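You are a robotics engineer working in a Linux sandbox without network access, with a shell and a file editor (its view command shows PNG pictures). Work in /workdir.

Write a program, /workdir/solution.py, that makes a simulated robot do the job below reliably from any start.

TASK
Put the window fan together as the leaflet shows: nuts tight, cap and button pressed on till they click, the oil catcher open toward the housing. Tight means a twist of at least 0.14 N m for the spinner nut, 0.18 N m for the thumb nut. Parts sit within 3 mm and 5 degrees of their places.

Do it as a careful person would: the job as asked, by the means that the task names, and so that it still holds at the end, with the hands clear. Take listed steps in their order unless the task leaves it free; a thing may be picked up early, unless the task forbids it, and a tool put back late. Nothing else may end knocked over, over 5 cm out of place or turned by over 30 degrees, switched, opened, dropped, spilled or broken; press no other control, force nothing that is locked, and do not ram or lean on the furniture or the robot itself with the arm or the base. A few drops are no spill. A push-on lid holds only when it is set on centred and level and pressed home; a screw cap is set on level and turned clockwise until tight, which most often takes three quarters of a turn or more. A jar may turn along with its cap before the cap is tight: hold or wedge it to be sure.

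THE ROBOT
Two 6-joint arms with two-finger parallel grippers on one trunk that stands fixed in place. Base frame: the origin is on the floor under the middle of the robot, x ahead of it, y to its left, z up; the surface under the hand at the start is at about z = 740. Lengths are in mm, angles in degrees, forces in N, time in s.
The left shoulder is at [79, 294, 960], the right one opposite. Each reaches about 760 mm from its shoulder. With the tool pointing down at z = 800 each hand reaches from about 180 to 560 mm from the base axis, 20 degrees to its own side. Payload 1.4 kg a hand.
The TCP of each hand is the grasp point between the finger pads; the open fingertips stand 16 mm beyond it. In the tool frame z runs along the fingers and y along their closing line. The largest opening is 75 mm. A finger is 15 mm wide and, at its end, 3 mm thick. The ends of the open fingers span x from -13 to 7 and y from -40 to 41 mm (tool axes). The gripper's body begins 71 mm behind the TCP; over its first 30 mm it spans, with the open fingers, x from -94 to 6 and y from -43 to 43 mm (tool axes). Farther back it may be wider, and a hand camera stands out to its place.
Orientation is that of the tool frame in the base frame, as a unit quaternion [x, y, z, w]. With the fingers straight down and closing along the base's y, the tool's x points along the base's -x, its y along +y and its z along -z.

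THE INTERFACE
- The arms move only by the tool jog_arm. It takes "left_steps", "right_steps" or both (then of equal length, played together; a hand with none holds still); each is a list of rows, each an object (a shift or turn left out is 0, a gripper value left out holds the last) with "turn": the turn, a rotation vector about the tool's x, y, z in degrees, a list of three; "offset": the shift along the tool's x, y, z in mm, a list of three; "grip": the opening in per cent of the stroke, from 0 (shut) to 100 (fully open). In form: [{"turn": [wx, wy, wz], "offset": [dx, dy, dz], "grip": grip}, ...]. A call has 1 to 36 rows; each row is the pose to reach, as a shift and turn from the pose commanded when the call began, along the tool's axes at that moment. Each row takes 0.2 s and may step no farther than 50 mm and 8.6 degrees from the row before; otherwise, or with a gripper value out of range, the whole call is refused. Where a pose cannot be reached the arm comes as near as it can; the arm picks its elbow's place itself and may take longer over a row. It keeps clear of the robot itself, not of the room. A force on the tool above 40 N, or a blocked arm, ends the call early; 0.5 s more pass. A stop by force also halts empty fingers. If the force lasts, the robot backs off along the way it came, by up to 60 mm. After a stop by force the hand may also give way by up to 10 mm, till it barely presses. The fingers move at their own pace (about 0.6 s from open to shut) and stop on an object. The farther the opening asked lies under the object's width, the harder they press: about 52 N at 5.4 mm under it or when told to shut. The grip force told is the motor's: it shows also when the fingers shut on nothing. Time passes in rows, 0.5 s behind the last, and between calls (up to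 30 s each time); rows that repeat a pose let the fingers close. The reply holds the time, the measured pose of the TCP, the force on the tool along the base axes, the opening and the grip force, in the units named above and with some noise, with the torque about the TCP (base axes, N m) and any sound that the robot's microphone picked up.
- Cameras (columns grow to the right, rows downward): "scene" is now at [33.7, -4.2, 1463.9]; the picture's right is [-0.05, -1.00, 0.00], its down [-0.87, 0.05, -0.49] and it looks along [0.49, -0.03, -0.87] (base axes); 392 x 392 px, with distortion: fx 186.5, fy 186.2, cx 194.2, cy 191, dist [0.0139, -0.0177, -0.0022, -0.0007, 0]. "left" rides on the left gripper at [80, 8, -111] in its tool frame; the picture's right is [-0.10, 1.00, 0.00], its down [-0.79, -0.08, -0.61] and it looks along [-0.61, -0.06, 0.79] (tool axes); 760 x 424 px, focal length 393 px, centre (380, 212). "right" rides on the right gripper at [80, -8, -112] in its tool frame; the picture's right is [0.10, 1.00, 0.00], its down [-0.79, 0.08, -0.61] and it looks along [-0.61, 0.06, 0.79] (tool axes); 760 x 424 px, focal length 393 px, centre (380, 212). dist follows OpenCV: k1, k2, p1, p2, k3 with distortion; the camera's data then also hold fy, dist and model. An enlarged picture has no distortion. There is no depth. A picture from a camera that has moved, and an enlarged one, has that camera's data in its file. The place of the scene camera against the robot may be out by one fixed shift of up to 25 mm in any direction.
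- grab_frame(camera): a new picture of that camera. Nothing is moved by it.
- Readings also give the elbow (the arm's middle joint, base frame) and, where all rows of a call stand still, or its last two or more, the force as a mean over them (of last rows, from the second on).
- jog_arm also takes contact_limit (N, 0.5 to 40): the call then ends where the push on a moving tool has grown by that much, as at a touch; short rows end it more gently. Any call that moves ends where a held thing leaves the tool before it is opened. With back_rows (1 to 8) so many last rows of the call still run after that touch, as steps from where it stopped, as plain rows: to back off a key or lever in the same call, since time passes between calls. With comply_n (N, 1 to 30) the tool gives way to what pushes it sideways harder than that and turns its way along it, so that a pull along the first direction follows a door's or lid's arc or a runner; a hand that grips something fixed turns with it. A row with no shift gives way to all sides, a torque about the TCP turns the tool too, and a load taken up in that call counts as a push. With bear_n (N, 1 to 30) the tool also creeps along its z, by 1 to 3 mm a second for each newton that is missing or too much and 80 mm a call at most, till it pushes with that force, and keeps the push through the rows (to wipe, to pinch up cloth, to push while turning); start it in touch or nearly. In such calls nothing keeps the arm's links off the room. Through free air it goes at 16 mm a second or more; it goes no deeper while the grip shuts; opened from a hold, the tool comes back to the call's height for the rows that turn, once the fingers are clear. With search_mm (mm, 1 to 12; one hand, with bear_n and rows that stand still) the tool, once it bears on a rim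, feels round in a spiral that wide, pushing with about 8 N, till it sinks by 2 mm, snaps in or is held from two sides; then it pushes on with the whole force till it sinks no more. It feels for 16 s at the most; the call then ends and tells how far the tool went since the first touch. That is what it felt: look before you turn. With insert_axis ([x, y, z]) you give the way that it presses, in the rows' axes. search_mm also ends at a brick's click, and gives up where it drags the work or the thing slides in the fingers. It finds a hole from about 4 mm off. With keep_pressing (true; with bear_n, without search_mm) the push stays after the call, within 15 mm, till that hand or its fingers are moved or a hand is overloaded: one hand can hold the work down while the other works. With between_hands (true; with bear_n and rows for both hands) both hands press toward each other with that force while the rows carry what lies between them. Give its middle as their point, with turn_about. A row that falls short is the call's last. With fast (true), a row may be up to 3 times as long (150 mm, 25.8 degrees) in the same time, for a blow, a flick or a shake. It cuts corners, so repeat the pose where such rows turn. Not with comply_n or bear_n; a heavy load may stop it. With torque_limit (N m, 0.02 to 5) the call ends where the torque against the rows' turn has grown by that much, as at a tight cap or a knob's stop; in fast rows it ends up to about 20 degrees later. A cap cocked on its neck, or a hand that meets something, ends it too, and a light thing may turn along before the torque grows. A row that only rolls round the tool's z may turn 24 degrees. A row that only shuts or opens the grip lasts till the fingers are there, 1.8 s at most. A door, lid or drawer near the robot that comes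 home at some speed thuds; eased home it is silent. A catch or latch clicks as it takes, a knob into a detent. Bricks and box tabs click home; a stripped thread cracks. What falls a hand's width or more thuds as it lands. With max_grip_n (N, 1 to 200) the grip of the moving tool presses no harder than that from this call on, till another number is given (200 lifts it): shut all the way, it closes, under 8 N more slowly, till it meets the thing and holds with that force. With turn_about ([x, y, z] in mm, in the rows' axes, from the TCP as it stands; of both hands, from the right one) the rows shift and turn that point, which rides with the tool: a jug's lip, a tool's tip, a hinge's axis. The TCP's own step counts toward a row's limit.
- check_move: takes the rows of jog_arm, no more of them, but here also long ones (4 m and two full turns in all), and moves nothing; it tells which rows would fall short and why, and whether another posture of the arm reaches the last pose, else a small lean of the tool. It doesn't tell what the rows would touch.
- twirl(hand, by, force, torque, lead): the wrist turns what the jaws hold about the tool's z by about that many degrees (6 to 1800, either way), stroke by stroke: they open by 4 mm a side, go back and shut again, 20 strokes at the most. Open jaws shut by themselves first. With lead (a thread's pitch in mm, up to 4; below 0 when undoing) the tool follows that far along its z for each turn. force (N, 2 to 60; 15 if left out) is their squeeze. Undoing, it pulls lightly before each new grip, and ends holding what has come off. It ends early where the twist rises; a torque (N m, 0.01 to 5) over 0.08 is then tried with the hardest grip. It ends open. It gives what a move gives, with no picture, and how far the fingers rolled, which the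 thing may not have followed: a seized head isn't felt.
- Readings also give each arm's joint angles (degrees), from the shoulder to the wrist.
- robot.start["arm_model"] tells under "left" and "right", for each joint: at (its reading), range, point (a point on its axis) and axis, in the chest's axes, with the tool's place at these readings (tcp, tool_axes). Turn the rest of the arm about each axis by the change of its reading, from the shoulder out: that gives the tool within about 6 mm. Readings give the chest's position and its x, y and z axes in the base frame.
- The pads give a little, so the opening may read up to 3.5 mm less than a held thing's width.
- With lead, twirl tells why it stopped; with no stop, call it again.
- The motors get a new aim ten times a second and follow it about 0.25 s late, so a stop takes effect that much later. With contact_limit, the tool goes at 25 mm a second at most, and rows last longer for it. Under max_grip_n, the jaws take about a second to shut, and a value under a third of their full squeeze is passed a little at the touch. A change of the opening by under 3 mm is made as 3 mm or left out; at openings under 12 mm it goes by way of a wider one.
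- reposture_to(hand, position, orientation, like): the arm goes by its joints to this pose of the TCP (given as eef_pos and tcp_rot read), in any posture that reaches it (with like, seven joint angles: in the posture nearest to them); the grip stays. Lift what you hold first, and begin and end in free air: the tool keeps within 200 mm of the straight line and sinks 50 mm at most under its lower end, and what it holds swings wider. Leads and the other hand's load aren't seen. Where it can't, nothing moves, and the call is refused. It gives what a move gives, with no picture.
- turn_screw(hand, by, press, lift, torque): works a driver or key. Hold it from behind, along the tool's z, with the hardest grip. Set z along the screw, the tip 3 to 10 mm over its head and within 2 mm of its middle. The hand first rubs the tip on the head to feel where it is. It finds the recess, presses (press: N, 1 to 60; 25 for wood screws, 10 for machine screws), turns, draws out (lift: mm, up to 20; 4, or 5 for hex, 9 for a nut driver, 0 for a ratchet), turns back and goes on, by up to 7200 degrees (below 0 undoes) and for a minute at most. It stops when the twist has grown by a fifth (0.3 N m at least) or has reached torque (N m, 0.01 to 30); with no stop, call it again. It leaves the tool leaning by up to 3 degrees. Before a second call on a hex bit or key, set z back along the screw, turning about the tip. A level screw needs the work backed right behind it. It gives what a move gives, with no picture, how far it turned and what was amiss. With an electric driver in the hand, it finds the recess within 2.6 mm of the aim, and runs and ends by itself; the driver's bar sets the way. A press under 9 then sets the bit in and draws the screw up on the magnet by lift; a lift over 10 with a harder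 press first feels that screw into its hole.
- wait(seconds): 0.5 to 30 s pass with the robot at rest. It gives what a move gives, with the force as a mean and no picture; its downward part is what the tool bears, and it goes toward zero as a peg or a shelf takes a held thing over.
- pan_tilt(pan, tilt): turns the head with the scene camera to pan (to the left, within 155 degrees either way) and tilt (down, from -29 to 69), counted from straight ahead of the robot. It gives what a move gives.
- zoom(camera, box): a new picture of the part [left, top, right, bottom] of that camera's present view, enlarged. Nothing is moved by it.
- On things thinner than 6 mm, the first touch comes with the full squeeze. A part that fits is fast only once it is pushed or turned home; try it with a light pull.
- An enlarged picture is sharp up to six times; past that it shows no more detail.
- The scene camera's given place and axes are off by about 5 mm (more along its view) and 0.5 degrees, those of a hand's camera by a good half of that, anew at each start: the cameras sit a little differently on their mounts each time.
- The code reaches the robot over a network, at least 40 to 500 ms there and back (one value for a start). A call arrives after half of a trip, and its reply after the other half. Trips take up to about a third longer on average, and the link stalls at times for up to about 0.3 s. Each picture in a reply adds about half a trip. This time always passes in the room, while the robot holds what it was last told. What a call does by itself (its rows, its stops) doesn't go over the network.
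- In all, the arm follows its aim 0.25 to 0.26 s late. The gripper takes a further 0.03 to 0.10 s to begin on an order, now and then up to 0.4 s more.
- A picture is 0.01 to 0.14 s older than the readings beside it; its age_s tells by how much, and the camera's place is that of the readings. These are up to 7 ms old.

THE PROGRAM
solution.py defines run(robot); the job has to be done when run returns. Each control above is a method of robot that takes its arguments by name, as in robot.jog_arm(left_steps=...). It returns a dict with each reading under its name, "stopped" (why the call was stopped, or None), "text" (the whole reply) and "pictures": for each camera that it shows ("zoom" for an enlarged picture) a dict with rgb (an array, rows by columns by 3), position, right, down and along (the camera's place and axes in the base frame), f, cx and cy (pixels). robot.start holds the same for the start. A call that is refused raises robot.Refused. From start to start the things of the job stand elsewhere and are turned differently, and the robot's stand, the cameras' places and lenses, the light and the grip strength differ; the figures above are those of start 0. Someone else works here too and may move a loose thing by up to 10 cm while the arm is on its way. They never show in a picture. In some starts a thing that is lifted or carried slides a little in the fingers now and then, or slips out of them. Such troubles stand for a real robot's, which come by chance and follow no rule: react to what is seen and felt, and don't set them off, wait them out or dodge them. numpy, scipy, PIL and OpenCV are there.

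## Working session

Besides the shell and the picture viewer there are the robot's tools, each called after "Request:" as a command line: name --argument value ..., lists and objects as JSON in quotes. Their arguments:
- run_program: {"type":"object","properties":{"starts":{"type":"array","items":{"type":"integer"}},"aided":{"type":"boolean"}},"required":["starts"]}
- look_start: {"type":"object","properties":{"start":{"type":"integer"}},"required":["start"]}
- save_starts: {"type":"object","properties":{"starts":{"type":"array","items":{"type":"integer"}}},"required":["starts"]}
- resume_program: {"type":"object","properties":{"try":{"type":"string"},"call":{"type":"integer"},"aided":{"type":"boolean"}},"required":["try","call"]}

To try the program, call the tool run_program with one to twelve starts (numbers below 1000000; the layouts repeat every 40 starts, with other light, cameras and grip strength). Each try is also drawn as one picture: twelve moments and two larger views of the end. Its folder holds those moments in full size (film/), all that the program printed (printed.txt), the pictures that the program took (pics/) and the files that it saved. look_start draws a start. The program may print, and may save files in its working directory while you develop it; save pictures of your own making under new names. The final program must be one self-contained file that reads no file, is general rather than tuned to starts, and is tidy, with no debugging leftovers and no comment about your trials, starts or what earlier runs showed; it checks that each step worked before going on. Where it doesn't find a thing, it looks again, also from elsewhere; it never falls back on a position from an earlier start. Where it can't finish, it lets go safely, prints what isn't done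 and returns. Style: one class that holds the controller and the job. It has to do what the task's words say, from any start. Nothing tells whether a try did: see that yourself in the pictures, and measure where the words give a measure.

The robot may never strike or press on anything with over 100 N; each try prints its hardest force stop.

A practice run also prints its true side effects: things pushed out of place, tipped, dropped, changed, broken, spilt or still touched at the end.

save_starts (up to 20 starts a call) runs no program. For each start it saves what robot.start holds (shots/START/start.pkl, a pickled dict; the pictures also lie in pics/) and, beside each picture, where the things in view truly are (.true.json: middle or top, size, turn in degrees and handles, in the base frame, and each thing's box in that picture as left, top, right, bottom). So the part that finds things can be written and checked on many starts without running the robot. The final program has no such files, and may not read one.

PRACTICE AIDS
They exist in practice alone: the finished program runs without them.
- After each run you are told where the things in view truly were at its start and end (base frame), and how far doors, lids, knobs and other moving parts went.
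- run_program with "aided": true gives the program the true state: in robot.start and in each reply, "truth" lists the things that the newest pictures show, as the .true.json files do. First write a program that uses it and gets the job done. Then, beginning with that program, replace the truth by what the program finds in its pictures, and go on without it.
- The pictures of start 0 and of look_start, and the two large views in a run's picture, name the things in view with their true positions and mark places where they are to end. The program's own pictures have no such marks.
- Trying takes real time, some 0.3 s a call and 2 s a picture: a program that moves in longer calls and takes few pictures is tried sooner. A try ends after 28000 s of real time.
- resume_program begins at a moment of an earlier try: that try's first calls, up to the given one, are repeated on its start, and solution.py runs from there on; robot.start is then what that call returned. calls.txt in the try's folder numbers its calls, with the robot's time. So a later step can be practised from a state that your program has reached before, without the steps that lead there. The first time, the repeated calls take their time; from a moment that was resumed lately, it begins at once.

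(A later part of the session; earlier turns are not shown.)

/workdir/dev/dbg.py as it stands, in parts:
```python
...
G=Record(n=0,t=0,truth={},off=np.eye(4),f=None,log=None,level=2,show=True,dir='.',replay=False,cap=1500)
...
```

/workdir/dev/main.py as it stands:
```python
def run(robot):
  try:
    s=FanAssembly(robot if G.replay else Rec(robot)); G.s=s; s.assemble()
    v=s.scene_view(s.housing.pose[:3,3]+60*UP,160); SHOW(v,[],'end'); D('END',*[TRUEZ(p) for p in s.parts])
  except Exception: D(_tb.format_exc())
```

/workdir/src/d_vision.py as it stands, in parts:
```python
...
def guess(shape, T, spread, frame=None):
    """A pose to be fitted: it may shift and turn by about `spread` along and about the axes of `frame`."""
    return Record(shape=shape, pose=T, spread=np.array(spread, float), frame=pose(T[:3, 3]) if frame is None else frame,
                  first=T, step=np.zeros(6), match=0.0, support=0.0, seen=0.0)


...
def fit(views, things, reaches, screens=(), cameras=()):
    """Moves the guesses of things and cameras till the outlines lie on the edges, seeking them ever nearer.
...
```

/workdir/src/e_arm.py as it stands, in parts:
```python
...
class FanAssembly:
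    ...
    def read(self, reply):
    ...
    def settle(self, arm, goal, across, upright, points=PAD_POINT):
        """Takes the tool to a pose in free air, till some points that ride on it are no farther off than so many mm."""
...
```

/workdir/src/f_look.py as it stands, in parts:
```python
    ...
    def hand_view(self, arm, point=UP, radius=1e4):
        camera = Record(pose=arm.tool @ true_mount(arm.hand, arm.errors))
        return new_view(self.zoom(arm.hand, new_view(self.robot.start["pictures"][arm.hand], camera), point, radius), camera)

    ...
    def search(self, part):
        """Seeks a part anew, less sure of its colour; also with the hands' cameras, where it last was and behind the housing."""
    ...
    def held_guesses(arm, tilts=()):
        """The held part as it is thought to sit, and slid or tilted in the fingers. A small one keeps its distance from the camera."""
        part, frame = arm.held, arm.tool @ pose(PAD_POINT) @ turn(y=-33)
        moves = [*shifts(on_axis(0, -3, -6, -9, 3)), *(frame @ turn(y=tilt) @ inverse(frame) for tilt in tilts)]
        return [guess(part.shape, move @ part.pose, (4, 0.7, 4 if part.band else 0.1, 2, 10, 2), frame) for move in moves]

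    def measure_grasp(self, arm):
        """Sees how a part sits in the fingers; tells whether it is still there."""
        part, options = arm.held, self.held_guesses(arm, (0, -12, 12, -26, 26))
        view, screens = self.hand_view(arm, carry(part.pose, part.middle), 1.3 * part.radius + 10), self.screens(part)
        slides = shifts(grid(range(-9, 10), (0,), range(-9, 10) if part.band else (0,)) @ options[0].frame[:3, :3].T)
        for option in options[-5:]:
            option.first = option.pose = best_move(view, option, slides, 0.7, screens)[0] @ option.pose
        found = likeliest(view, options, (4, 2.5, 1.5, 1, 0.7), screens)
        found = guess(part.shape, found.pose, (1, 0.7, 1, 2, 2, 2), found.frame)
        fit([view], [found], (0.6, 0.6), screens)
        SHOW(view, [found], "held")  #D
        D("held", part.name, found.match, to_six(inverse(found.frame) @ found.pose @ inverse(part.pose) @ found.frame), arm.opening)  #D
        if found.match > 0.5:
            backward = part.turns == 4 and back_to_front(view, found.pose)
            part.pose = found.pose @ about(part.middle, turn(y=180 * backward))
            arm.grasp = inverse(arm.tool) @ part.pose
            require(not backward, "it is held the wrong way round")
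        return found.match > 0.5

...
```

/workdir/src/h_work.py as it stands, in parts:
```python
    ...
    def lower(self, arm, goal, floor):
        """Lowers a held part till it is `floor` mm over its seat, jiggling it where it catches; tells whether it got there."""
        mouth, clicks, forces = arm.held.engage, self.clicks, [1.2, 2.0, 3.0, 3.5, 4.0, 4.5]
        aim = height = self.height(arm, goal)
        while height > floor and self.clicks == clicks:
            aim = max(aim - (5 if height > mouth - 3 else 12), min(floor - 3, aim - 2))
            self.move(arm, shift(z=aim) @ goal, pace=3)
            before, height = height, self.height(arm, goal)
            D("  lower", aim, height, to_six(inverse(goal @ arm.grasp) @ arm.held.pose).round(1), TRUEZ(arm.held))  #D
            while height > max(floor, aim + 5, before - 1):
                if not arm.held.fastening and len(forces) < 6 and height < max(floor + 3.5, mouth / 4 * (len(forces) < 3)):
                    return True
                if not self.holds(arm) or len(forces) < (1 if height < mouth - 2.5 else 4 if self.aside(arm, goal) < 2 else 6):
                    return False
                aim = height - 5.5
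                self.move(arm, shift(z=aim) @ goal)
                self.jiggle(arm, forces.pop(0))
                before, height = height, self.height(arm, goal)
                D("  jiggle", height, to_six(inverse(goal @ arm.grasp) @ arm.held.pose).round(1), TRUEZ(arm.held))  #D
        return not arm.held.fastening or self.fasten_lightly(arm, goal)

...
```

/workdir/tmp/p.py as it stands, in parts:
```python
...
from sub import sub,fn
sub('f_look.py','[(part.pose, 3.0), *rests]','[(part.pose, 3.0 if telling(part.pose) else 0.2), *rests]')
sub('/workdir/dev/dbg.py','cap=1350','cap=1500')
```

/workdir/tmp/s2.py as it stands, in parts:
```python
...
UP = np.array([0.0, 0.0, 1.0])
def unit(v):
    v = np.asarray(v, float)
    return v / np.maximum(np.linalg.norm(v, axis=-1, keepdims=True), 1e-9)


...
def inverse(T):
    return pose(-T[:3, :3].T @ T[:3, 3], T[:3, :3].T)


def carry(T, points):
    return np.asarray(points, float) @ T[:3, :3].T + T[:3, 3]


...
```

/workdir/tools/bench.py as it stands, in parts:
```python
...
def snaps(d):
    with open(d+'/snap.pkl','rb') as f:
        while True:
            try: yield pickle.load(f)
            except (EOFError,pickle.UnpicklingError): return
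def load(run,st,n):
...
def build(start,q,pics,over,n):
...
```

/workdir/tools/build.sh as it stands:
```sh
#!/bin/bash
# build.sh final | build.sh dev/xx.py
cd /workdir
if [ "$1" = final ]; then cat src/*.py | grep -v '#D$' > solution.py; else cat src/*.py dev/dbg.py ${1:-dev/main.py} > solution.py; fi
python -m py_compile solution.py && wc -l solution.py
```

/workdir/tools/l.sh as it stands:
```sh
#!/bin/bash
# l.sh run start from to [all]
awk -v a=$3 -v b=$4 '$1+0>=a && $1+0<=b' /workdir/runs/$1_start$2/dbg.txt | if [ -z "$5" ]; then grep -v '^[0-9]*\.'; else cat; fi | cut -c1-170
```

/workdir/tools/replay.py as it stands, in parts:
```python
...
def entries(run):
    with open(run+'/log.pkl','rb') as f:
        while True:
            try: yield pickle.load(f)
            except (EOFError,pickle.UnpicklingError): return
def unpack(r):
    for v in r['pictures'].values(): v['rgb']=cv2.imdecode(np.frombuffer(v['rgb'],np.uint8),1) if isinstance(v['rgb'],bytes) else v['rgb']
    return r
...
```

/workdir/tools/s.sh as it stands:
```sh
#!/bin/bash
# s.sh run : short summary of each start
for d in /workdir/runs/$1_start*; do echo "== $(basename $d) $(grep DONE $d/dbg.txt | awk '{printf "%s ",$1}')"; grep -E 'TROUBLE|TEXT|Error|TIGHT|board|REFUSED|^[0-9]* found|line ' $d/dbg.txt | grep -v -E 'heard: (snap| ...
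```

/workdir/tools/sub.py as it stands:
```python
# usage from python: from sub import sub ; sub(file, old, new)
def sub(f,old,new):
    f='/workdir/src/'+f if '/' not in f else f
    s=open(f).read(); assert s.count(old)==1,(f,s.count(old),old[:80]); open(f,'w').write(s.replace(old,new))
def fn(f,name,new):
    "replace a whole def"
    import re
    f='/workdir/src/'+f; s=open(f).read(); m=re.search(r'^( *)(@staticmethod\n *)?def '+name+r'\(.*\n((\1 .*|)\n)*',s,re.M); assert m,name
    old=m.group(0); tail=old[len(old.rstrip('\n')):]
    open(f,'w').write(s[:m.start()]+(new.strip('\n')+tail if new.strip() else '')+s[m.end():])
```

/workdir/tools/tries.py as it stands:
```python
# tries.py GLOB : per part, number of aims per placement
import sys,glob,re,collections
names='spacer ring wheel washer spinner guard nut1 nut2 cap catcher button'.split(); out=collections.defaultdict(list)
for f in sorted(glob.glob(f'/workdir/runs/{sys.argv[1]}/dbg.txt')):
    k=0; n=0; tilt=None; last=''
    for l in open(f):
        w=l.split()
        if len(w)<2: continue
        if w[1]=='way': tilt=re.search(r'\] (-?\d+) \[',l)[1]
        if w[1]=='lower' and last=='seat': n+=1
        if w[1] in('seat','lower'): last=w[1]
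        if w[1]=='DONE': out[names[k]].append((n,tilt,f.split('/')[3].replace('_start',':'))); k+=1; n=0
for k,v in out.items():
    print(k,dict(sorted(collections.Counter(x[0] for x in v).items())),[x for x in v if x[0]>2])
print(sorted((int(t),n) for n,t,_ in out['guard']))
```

```bash
cd /workdir && tools/s.sh 023 130 8 | grep -v END; python3 tools/tries.py '023*'
```

```text
== 023_start56 174 205 232 260 409 446 642 806 838 897 931 
19 found grease ring 0.13 [734.7 386.2 767.6] tilt 1 dir -136 yaw -0.0
787 TEXT ['stopped in row 10 (right hand): the held thing left the tool; the commanded pose is now the measured one']
== 023_start83 176 209 235 263 418 453 633 771 799 846 884 
== 023_start84 178 203 231 262 407 437 614 751 778 825 859 
== 023_start85 141 191 242 282 429 462 689 912 940 988 1014 
198 TROUBLE it isn't where it was
833 TEXT ['stopped in row 9 (right hand): the held thing left the tool; the commanded pose is now the measured one']
853 TEXT ['stopped in row 10 (right hand): the held thing left the tool; the commanded pose is now the measured one']
879 TEXT ['stopped in row 10 (right hand): the held thing left the tool; the commanded pose is now the measured one']
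== 023_start86 197 235 269 314 455 488 701 836 881 922 959 
141 TROUBLE it isn't where it was
815 TEXT ['stopped in row 11 (right hand): the held thing left the tool; the commanded pose is now the measured one']
== 023_start87 213 246 282 316 438 464 581 753 779 839 887 
== 023_start88 181 285 317 412 595 657 879 1031 1062 1093 1124 
198 board [-6.05 -12.11 2.66]
223 board [-9.07 0.63 -0.38]
246 board [-13.69 -9.61 2.95]
342 board [-21.72 3.79 -0.21]
369 board [-37.52 39.71 -8.63]
612 board [-16.26 -39.45 10.88]
1140 board [-24.1 31.73 -8.91]
== 023_start89 144 176 207 238 372 399 578 695 721 771 798 
== 023_start90 156 186 223 255 387 439 560 737 766 825 857 
20 found grease ring 0.14 [732.4 174.4 775.7] tilt 7 dir -1 yaw -4.0
170 TIGHT travel -3.32 [12.49 16.2 ]
261 TROUBLE it isn't where it was
== 023_start91 177 210 243 354 490 516 694 854 884 936 964 
820 TEXT ['stopped in row 9 (right hand): the held thing left the tool; the commanded pose is now the measured one']
== 023_start92 174 211 247 286 434 462 655 816 862 900 932 
803 TEXT ['stopped in row 9 (right hand): the held thing left the tool; the commanded pose is now the measured one']
== 023_start93 182 233 272 304 477 504 699 835 869 920 964 
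822 TEXT ['stopped in row 9 (right hand): the held thing left the tool; the commanded pose is now the measured one']
spacer {1: 12} []
ring {1: 12} []
wheel {1: 12} []
washer {1: 9, 2: 2, 7: 1} [(7, '55', '023:91')]
spinner {1: 10, 2: 1, 4: 1} [(4, '10', '023:93')]
guard {1: 11, 2: 1} []
nut1 {1: 10, 2: 1, 3: 1} [(3, '30', '023:92')]
nut2 {1: 10, 2: 2} []
cap {1: 11, 2: 1} []
catcher {1: 9, 2: 3} []
button {1: 10, 2: 2} []
[(20, 1), (20, 1), (25, 1), (25, 1), (25, 1), (30, 1), (30, 1), (35, 1), (35, 1), (35, 1), (40, 1), (40, 2)]
```

View /workdir/runs/023_start88/film.png

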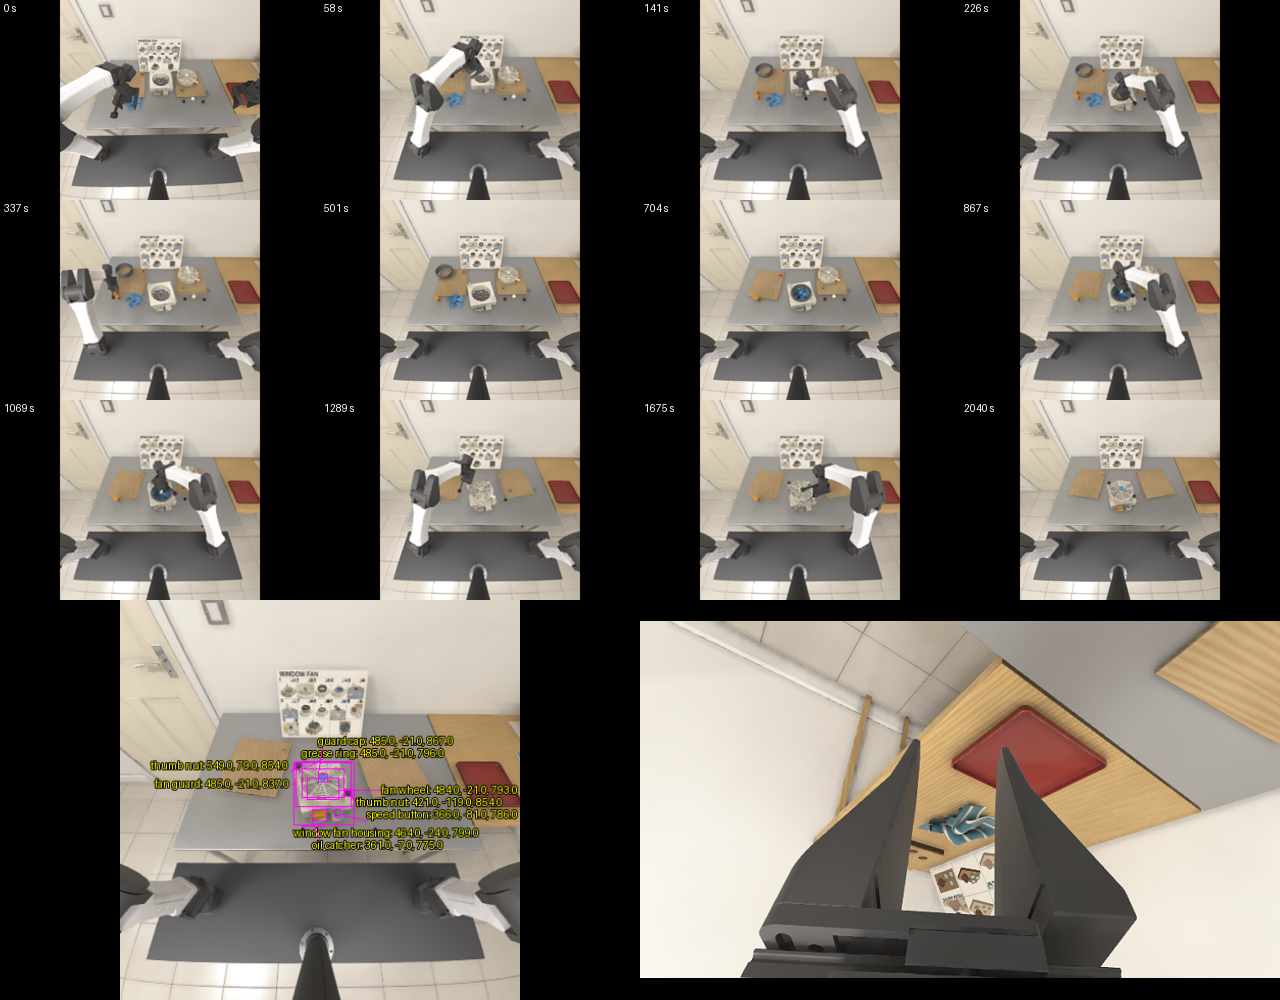

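```bash
cd /workdir && tools/l.sh 023 91 243 354 | cut -c1-140
```

```text
243  seat using 0.79 266 [0.2 0.2 0.5 0. ] part 0.93 [-1.4 0.8 0.1 0.5 0.4 -0. ]
243  gap [-0.1 0.2 0.2] 0.31 
243 DONE fan wheel  t 470.00
243 plan red washer 10.79 direct 10.79 pick 5.37 place 1.42 True
243   way left [0. 0. 6.] 55 [-17. 76. 47. 2. 2. -2.] [-41. 44. 98. -17. 7. 1.]
247 inspect red washer 0.98 [711. 96.9 760. ] tilt 0 dir -19 yaw -0.0
251  gripped 24.40 [-1.1 0.8 0.8 -0.1 -0.3 0. ]
253 held red washer 1.00 [-1.13 0.29 -2.38 0.06 0.44 -0.1 ] 24.40
254 watch 0.89 [458.8 -81.9 804.5] tilt 0 dir 168 yaw -88.8
257  seat using 0.84 211 [0.1 0.3 -0.1 -0.1] part 1.00 [0. 0. -0. -0. 0.2 0. ]
260  seat using 0.86 203 [0.3 0.6 0. -0. ] part 1.00 [0. 0. -0. 0. -0. 0.]
263   lower 16.95 17.78 [-0.5 0.2 17.8 0.1 0.1 0.2] 
264   lower 11.95 17.40 [-0.4 0.2 17.4 0. -0. 0.2] 
266   jiggle 17.26 [-0.5 -0.7 17.2 -0.2 -0.3 -0.1] 
268   jiggle 17.42 [-0.3 -0.3 17.4 -0.3 -0.4 -0.1] 
270   jiggle 18.13 [0. -0.3 18.1 -0.3 -0.5 -0.2] 
274  seat using 0.83 213 [-0.4 -0.3 0.4 -0. ] part 1.00 [0.1 0. 0. 0.1 0.3 0. ]
278   lower 18.90 22.31 [0.5 -0.7 22.3 -0. -0.3 -0. ] 
279   lower 13.90 18.50 [1.3 -1. 18.5 -0.1 -0.4 -0.1] 
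280   lower 8.90 18.39 [4.3 -1.8 18.3 -0.3 -1.5 -0.1] 
282   jiggle 18.50 [4.3 -1.7 18.4 -0.2 -1.5 -0.1] 
286  seat using 0.87 204 [-0.5 -0.4 0.3 -0. ] part 1.00 [-0. -0. 0. 0.1 0.1 0. ]
291   lower 15.99 21.82 [0.6 -0.1 21.8 0.2 -0.2 0.1] 
293   jiggle 21.04 [0.8 2.3 21. 0.1 -0.5 0.5] 
294   lower 11.32 21.11 [2.5 2.1 21. -0. -1.1 0.6] 
297  seat using 0.86 215 [-1.2 -1.5 -0.1 -0.2] part 1.00 [-0. -0.1 0. 0.1 0. -0. ]
303   lower 18.52 18.78 [-0.3 -0.9 18.8 -0.1 0. -0.1] 
304   lower 13.52 18.39 [0.8 -1.2 18.4 -0.2 -0.2 -0.1] 
305   lower 8.52 18.24 [3.8 -1.8 18.2 -0.4 -1.2 -0.1] 
307   jiggle 18.17 [3.7 -0.9 18.1 -0.2 -1. 0.1] 
311  seat using 0.87 199 [-0.1 -0.3 0.4 -0. ] part 1.00 [-0. 0. 0. 0.1 -0. 0. ]
317   lower 15.01 21.61 [1.4 0.9 21.6 -0.1 -0.5 0.1] 
319   jiggle 22.74 [2. 0.6 22.7 -0.1 -0.7 0.1] 
324  seat using 0.86 220 [0.7 0.5 -0.3 -0. ] part 1.00 [-0. -0. 0. 0.1 -0. 0. ]
330   lower 17.00 18.17 [-0.7 -0.3 18.2 0.1 0.3 0.1] 
331   lower 12.00 17.67 [-0.6 -0.2 17.7 0.1 0.3 0.1] 
333   jiggle 19.22 [2.2 -1.4 19.2 -0.1 -0.6 -0.2] 
337  seat using 0.86 215 [-0.5 -0.8 0.3 -0.1] part 1.00 [-0.2 -0. 0. 0.1 -0. 0. ]
340   lower 16.47 23.77 [2.3 -0.3 23.7 -0.1 -0.9 -0. ] 
342   jiggle 23.08 [1.7 1.1 23.1 0.2 -0.6 0.3] 
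343   lower 13.27 21.36 [2.4 0.4 21.3 -0. -1. 0.1] 
344   lower 8.27 16.85 [2.4 0.4 16.8 0. -0.8 0.1] 
345   lower 3.27 12.26 [2.5 0.1 12.2 -0.1 -1.1 0. ] 
346   lower 1.27 10.15 [2.4 0.1 10.1 -0.1 -0.9 0.1] 
347   lower -0.73 7.75 [2.8 0.1 7.7 -0.1 -1. 0. ] 
348   lower -2.73 5.74 [2.5 0.2 5.7 -0. -0.8 0. ] 
349   lower -4.73 3.85 [2.9 0.1 3.8 -0.1 -1. 0. ] 
354  seat using 0.90 197 [-0.3 -0.4 -1.2 -0.1] part 0.88 [1.3 -2.6 -4.3 -0.3 0.5 -0. ]
354  gap [0.2 0.1 1.2] 0.77 
354 DONE red washer  t 629.10
354 plan spinner nut 5.12 direct 5.12 pick 1.14 place 3.20 True
354   way right [0. 0. 9.] 5 [-0. 34. 115. 27. 2. 29.] [23. 58. 52. 66. 3. 42.]
```

```bash
cd /workdir && tools/l.sh 023 91 254 345 all | grep -E 'settle|lower' | cut -c1-110 | sed -n '1,4p;10,22p;44,60p'; cat tools/j.py
```

```text
258.   settle [-0.7 -0.4 1.6] [0.07 0.24 0.04 -0.32 0.03 0.14]
261.   settle [-0.2 -1.1 0.8] [0.1 -0.01 0.28 -0.3 -0.01 -0.09]
262.   settle [-0.6 -0.6 -0. ] [0.04 -0.02 0.14 -0.25 -0.18 -0.17]
263   lower 16.95 17.78 [-0.5 0.2 17.8 0.1 0.1 0.2] 
277.   settle [-0.3 -0.5 1.9] [0.09 0.25 -0.09 0.02 0.1 0. ]
278   lower 18.90 22.31 [0.5 -0.7 22.3 -0. -0.3 -0. ] 
279   lower 13.90 18.50 [1.3 -1. 18.5 -0.1 -0.4 -0.1] 
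280   lower 8.90 18.39 [4.3 -1.8 18.3 -0.3 -1.5 -0.1] 
283.   settle [-0.9 -0.4 -6.6] [0.11 -0.75 -0.37 1.06 0.04 -0.11]
284.   settle [-1.4 -0.3 -3.2] [0.11 -0.28 -0.19 0.26 -0.05 -0.11]
287.   settle [-0.1 -1.6 1. ] [0.1 -0.05 0.34 -0.24 -0.11 -0.08]
288.   settle [-1.1 -0.8 -0.5] [0.1 -0.05 0.17 -0.35 -0.11 -0.08]
289.   settle [-1.3 -0.6 -0.8] [0.1 -0.05 0.11 -0.32 -0.11 -0.08]
290.   settle [-0.6 0.1 -1. ] [0.1 -0.05 -0.02 -0.1 0.21 -0.08]
291   lower 15.99 21.82 [0.6 -0.1 21.8 0.2 -0.2 0.1] 
294   lower 11.32 21.11 [2.5 2.1 21. -0. -1.1 0.6] 
295.   settle [1.3 1.5 -1.3] [-0.1 -0.09 -0.49 0.93 0.36 0.1 ]
327.   settle [-0.5 -1.3 1.5] [0.19 0.15 -0.09 0.24 0.21 0.03]
328.   settle [-0.6 -1.1 0. ] [0.17 -0.02 -0.1 0.29 0.21 0.07]
329.   settle [-0.4 -1. 0. ] [0.16 -0.02 -0.09 0.29 0.21 0.07]
330   lower 17.00 18.17 [-0.7 -0.3 18.2 0.1 0.3 0.1] 
331   lower 12.00 17.67 [-0.6 -0.2 17.7 0.1 0.3 0.1] 
334.   settle [-1.6 0.8 -9.2] [-0.09 -1.06 0.5 -0.69 -0.5 -0.06]
335.   settle [0.4 0.7 -2.5] [-0.12 -0.38 0.46 -0.61 -0.19 -0.15]
338.   settle [-1.6 1.1 -1.7] [-0.01 0.02 0.12 -0.86 -0.1 -0.07]
339.   settle [-0.7 0.3 -0.5] [-0.01 0.02 0.04 -0.32 -0.1 -0.07]
340   lower 16.47 23.77 [2.3 -0.3 23.7 -0.1 -0.9 -0. ] 
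343   lower 13.27 21.36 [2.4 0.4 21.3 -0. -1. 0.1] 
344   lower 8.27 16.85 [2.4 0.4 16.8 0. -0.8 0.1] 
345   lower 3.27 12.26 [2.5 0.1 12.2 -0.1 -1.1 0. ] 
# j.py run start from to hand : commanded (composed) vs read joints
import sys; sys.path.insert(0,'/workdir/tools')
from replay import entries
exec(''.join(open('/workdir/src/'+f).read() for f in ('a_geo.py','b_shape.py','c_things.py')))
np.set_printoptions(precision=1,suppress=True,linewidth=200)
run,st,a,b,h=sys.argv[1:6]; aim=None
for n,(name,kw,r) in enumerate(entries(f'/workdir/runs/{run}_start{st}')):
    if n>int(b): break
    if isinstance(r,str) or h+'_eef_pos' not in r:
        if n>=int(a) and not isinstance(r,str): print(n,name,kw.get('camera'),r.get('t'),[ (np.array(v['position']),v.get('age_s')) for v in r['pictures'].values()])
        continue
    T=pose(r[h+'_eef_pos'],Rotation.from_quat(r[h+'_tcp_rot']).as_matrix()); rows=kw.get(h+'_steps',[])
    if aim is None: aim=T
    if name=='reposture_to' and kw['hand']==h: aim=pose(kw['position'],Rotation.from_quat(kw['orientation']).as_matrix())
    if rows: aim=aim@from_six(np.r_[rows[-1]['offset'],rows[-1]['turn']])
    if n>=int(a): print(' '.join(' '.join(str(x) for x in (n,name[:3],len(rows),r['t'],'cmd',arm_joints(h,aim)[0],'d',arm_joints(h,T)[0]-arm_joints(h,aim)[0],'ja',r[h+'_joint angles'][1:5],'F',r[h+'_contact_force'],'cam',(T@from_six(CAMERA_MOUNT[h]))[:3,3])).split()))
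```

```bash
cd /workdir && cat > tools/wash.py <<'E'
import sys,glob,re
rows=[]
for f in sorted(glob.glob('/workdir/runs/01[6-9]*/dbg.txt')+glob.glob('/workdir/runs/02*/dbg.txt')):
    L=open(f).read().split('DONE')
    if len(L)<5: continue
    s=L[3]; s=s[s.rfind('  way'):]
    tilt=int(re.search(r'\] (-?\d+) \[',s)[1]); held=re.findall(r'held red washer \S+ \[(.*?)\]',s)[0].split()
    n=len(re.findall(r' seat .*\n(?:.*settle.*\n)*.*lower',s)); low=re.findall(r'lower \S+ \S+ \[(.*?)\]',s)[-1].split()
    j=re.findall(r'\[(.*?)\]',s.split('\n')[0])[2].split()
    rows.append((tilt,n,f.split('/')[3].replace('_start',':'),'held',held[0],held[2],'slide',low[0],low[1],'j4',j[3]))
import collections
print(collections.Counter((r[0],min(r[1],3)) for r in rows))
for r in sorted(rows):
    if r[0]>=50: print(*r)
E
python3 tools/wash.py
```

```text
Counter({(35, 1): 23, (40, 1): 12, (45, 1): 11, (50, 1): 9, (55, 3): 4, (30, 1): 3, (55, 1): 3, (0, 3): 2, (40, 2): 2, (50, 2): 2, (35, 2): 2, (0, 2): 1, (-10, 1): 1, (55, 2): 1, (50, 3): 1, (45, 2): 1})
50 1 019:21 held -0.26 -0.52 slide 0.3 -1.2 j4 -1.
50 1 019:24 held -0.2 -0.28 slide 0.2 -0.6 j4 -9.
50 1 019:26 held -0.36 -0.17 slide 0.6 -0.1 j4 -10.
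50 1 021:45 held 0.37 -0.01 slide -0.7 0. j4 2.
50 1 021:51 held -0.63 -0.25 slide -0.2 -0.4 j4 -8.
50 1 021:61 held -0.42 -0.34 slide 0.4 -0.8 j4 2.
50 1 022:64 held -0.39 -0.09 slide -0.1 0.1 j4 -8.
50 1 022:65 held 0.33 0.47 slide 0.4 -0.1 j4 -9.
50 1 023:88 held 0.65 -1.28 slide 1.1 -1.6 j4 -9.
50 2 020:66 held -0.13 -0.13 slide 0.3 -0.4 j4 -11.
50 2 023:85 held -0.39 -0.39 slide -0.5 1. j4 2.
50 3 019:25 held -4.16 -0.07 slide 2. 0.3 j4 -8.
55 1 017:11 held -2.26 -0.5 slide 0.6 -0.7 j4 -17.
55 1 019:27 held 0.11 2.36 slide 0.1 -0.5 j4 -18.
55 1 020:55 held 1.33 -0.06 slide -0.2 -0.5 j4 -17.
55 2 017:15 held -0.16 -1.01 slide -0.6 0.9 j4 -17.
55 3 018:15 held -0.23 -1.85 slide 0.6 -0. j4 -17.
55 3 022:67 held 0.35 0.39 slide 0.4 -0.3 j4 -16.
55 7 019:28 held -0.85 -2.69 slide 1.5 0.1 j4 -15.
55 7 023:91 held -1.13 -2.38 slide 2.9 0.1 j4 -17.
```

```bash
cd /workdir/tools && cat > mkheld.py <<'E'
# caches the moments of measure_grasp before a placement of a small round part, with where it truly went on
import bench
from bench import *
import re,os
os.makedirs('/workdir/tmp/held',exist_ok=True)
ds=sorted(glob.glob('/workdir/runs/019_*')+glob.glob('/workdir/runs/02*'))[int(sys.argv[1])::2]
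for d in ds:
    out='/workdir/tmp/held/'+os.path.basename(d)+'.pkl'
    if os.path.exists(out): continue
    L=open(d+'/dbg.txt').read().split('DONE'); want={}
    for k in (0,3,4,6,7,8,10):
        if k>=len(L)-1: continue
        s=L[k]; s=s[s.rfind('  way'):]; m=re.search(r'(\d+) held ',s); low=re.findall(r'lower \S+ \S+ \[(.*?)\]',s)
        if m and low: want[int(m[1])]=(k,int(re.search(r'\] (-?\d+) \[',s)[1]),np.array(low[-1].split(),float),len(re.findall(r' seat .*\n(?:.*settle.*\n)*.*lower',s)))
    S={x['n']:x for x in snaps(d) if x['n'] in want}; items=[]
    for k,(name,kw,r) in enumerate(entries(d)):
        if k==0: start=r
        elif name=='grab_frame' and kw['camera']=='scene': over=r
        if k in want: items.append((k,S[k],r,want[k]))
    pickle.dump((start,over,items),open(out,'wb'))
E
(timeout 560 python3 mkheld.py 0 & timeout 560 python3 mkheld.py 1; wait); ls ../tmp/held | wc -l
cat > t_held.py <<'E'
import bench
from bench import *
import io,os
G.f=io.StringIO(); G.show=False; rows=[]
for f in sorted(glob.glob('/workdir/tmp/held/*.pkl')):
    start,over,items=pickle.load(open(f,'rb')); start=unpack(start)
    for n,q,r,(k,tilt,low,tries) in items:
        if k not in eval(sys.argv[1]): continue
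        s=build(start,q,[unpack(r)],over,n); arm=[a for a in s.arms if a.held][0]; part=arm.held; T0=part.pose
        s.measure_grasp(arm); T1=part.pose; frame=s.held_guesses(arm)[0].frame
        view,screens=s.hand_view(arm,carry(part.pose,part.middle),30),s.screens(part)
        g=guess(part.shape,T1,(6,0.7,6,2,2,2),frame); fit([view],[g],(0.6,)*4,screens)
        d=lambda A,B: carry(inverse(frame),carry(A,part.middle))-carry(inverse(frame),carry(B,part.middle))
        ahead=unit(np.cross(arm.tool[:3,1],UP))
        rows.append((k,tilt,tries,d(T1,T0)[2],d(g.pose,T0)[2],ahead@(g.pose-T1)[:3,3],-ahead@(T1[:3,:3]@low[:3]),np.sqrt(np.linalg.inv(g.information)[2,2]),os.path.basename(f)[:-4]))
pickle.dump(rows,open(f'/workdir/tmp/heldrows{sys.argv[2]}.pkl','wb'))
for k in sorted({r[0] for r in rows}):
    a=np.array([r[1:8] for r in rows if r[0]==k]); print(k,len(a),'now',np.percentile(a[:,2],(5,50,95)),'free',np.percentile(a[:,3],(5,25,50,75,95)),'sd',a[:,6].mean().round(2),'truth',np.percentile(a[:,5],(5,50,95)),'corr',np.corrcoef(a[:,4],a[:,5])[0,1].round(2))
    for r in rows:
        if r[0]==k==3 and (abs(r[5])>0.9 or r[2]>1): print('  ',r[8],r[1],r[2],np.array(r[3:7]))
E
(timeout 500 python3 t_held.py '(0,3,4)' a > ../tmp/ha.txt 2>&1 & timeout 500 python3 t_held.py '(6,7,8,10)' b > ../tmp/hb.txt 2>&1; wait); cat ../tmp/ha.txt ../tmp/hb.txt
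```

```text
52
0 50 now [-0.8  -0.09  0.4 ] free [-0.92 -0.52 -0.1   0.08  0.44] sd 0.31 truth [-1.23 -0.15  0.82] corr 0.22
3 50 now [-1.16  0.01  0.67] free [-1.9  -0.33  0.01  0.28  1.01] sd 0.71 truth [-1.6  -0.54  0.67] corr 0.51
   019_start25 50 3 [-0.09 -0.19 -0.1  -1.88]
   019_start28 55 7 [-2.71 -5.2  -2.5  -1.6 ]
   020_start66 50 2 [-0.12 -0.27 -0.15 -0.58]
   021_start49 40 2 [ 1.01  1.42  0.39 -0.87]
   021_start52 45 2 [-0.09 -0.14 -0.05 -0.38]
   021_start54 35 2 [ 0.13  0.19  0.05 -0.03]
   022_start67 55 3 [ 0.37  0.98  0.61 -0.59]
   023_start85 50 2 [-0.4  -0.74 -0.34  0.76]
   023_start86 35 2 [ 0.15  0.22  0.07 -1.19]
   023_start88 50 1 [-1.29 -2.28 -0.98 -1.41]
   023_start91 55 7 [-2.41 -4.81 -2.4  -2.81]
4 49 now [-1.14  0.    0.64] free [-1.07 -0.47  0.01  0.41  0.8 ] sd 0.26 truth [-1.05 -0.07  3.54] corr 0.05
6 49 now [0.08 1.14 2.26] free [0.12 0.83 1.32 1.76 2.44] sd 0.32 truth [-2.28 -0.43  0.71] corr -0.03
7 49 now [-0.2   0.41  0.91] free [-0.26  0.26  0.56  0.77  1.21] sd 0.3 truth [-1.61  0.11  1.71] corr 0.14
8 49 now [-0.28  0.56  1.75] free [-0.32  0.27  0.59  1.04  1.81] sd 0.25 truth [-1.52  0.05  1.72] corr -0.02
10 49 now [-0.28  0.12  0.66] free [-0.31 -0.05  0.15  0.38  0.79] sd 0.3 truth [-0.8  -0.04  2.46] corr 0.39
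```

```bash
cd /workdir && python3 - <<'E'
import sys; sys.path.insert(0,'/workdir/tools')
from sub import *
sub('f_look.py','''(1, 0.7, 1, 2, 2, 2), found.frame)
        fit([view], [found], (0.6, 0.6), screens)''','''(1, 0.7, 1 if part.band else 3, 2, 2, 2), found.frame)
        fit([view], [found], (0.6, 0.6, 0.6), screens)''')
sub('h_work.py','while height > max(floor, aim + 5, before - 1):','while height > max(floor, aim + (5 if height < mouth + 1.5 else 9), before - 1):')
E
grep -n "mouth + 1.5" -B7 -A12 src/h_work.py | grep -v '#D' | head -30; tools/l.sh 023 93 304 365 | cut -c1-120
```

```text
203-        mouth, clicks, forces = arm.held.engage, self.clicks, [1.2, 2.0, 3.0, 3.5, 4.0, 4.5]
204-        aim = height = self.height(arm, goal)
205-        while height > floor and self.clicks == clicks:
206-            aim = max(aim - (5 if height > mouth - 3 else 12), min(floor - 3, aim - 2))
207-            self.move(arm, shift(z=aim) @ goal, pace=3)
208-            before, height = height, self.height(arm, goal)
210:            while height > max(floor, aim + (5 if height < mouth + 1.5 else 9), before - 1):
211-                if not arm.held.fastening and len(forces) < 6 and height < max(floor + 3.5, mouth / 4 * (len(forces) < 3)):
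212-                    return True
213-                if not self.holds(arm) or len(forces) < (1 if height < mouth - 2.5 else 4 if self.aside(arm, goal) < 2 else 6):
214-                    return False
215-                aim = height - 5.5
216-                self.move(arm, shift(z=aim) @ goal)
217-                self.jiggle(arm, forces.pop(0))
218-                before, height = height, self.height(arm, goal)
220-        return not arm.held.fastening or self.fasten_lightly(arm, goal)
221-
222-    def fasten_lightly(self, arm, goal):
304  seat using 0.83 260 [-0.1 0.3 0. -0. ] part 0.96 [-1.3 0.8 -8.1 0.1 0.3 -0. ]
304  gap [-0.1 -0.1 -0.4] 0.11 
304 DONE red washer  t 720.60
304 plan spinner nut 5.02 direct 5.02 pick 1.50 place 3.11 True
304   way right [0. 0. 9.] 10 [-18. 54. 75. 41. 1. 2.] [27. 51. 66. 55. -6. -34.]
309 inspect spinner nut 0.93 [ 496.2 -429.5 764.1] tilt 1 dir 125 yaw 0.0
312  gripped 30.40 [-0.7 -0.1 0.2 0. -0.2 0.1]
314 held spinner nut 0.79 [0.46 0.15 -0.13 -0.04 0.57 0.06] 30.20
315 watch 0.93 [454.5 -82. 804.5] tilt 0 dir -179 yaw -89.7
318  seat using 0.90 197 [0.1 -0.1 -0.2 -0.2] part 0.92 [-0. -0.1 -0. -0.6 -0.4 0.6]
321  seat using 0.97 188 [-0. 0.3 -0.3 -0.1] part 0.92 [0. -0. -0. 0. 0.1 -0. ]
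327   lower 9.20 14.38 [0.2 -1.4 14.4 -0.3 -0.2 -0.1] 
329   jiggle 14.62 [1.5 -3.4 14.6 -0.7 -0.4 0.1] 
332  seat using 0.97 186 [-0.2 0.5 -0.3 -0.1] part 0.91 [-0. -0. -0. 0. -0. -0.]
338   lower 12.76 18.37 [-0.1 -1.7 18.4 -0.3 -0.1 -0.2] 
340   jiggle 17.11 [2.9 0.6 17.1 0. -0.5 0.2] 
341   lower 8 14.30 [3.5 0. 14.3 -0.2 -0.7 0.3] 
342   lower 6 13.71 [3.8 -0.1 13.7 -0.2 -0.6 0.3] 
348  seat using 0.97 162 [-0.1 0.2 -0.4 -0. ] part 0.90 [0. 0. -0. 0.1 0.1 -0.1]
353   lower 11.69 15.95 [0.4 -0.2 15.9 -0.1 -0.1 0.1] 
354   lower 8 15.94 [1.2 -1.3 15.9 -0.4 -0.3 0.1] 
356   jiggle 15.04 [0.7 -0.2 15. -0.2 -0.2 0.1] 
357   lower 8 13.75 [1.6 -0.8 13.7 -0.3 -0.4 0. ] 
358   lower 6 13.45 [1.7 -0.6 13.4 -0.3 -0.4 -0. ] 
360   jiggle 15.59 [2.7 -1.3 15.6 -0.4 -0.5 0. ] 
363  seat using 0.95 158 [-0.1 -0.2 0.1 -0. ] part 0.88 [-0. -0. -0. -0.2 -0.2 0.2]
```

```bash
cd /workdir && tools/build.sh && cp solution.py old/sol024.py && cp -r src old/src024
```

```text
2105 solution.py
```

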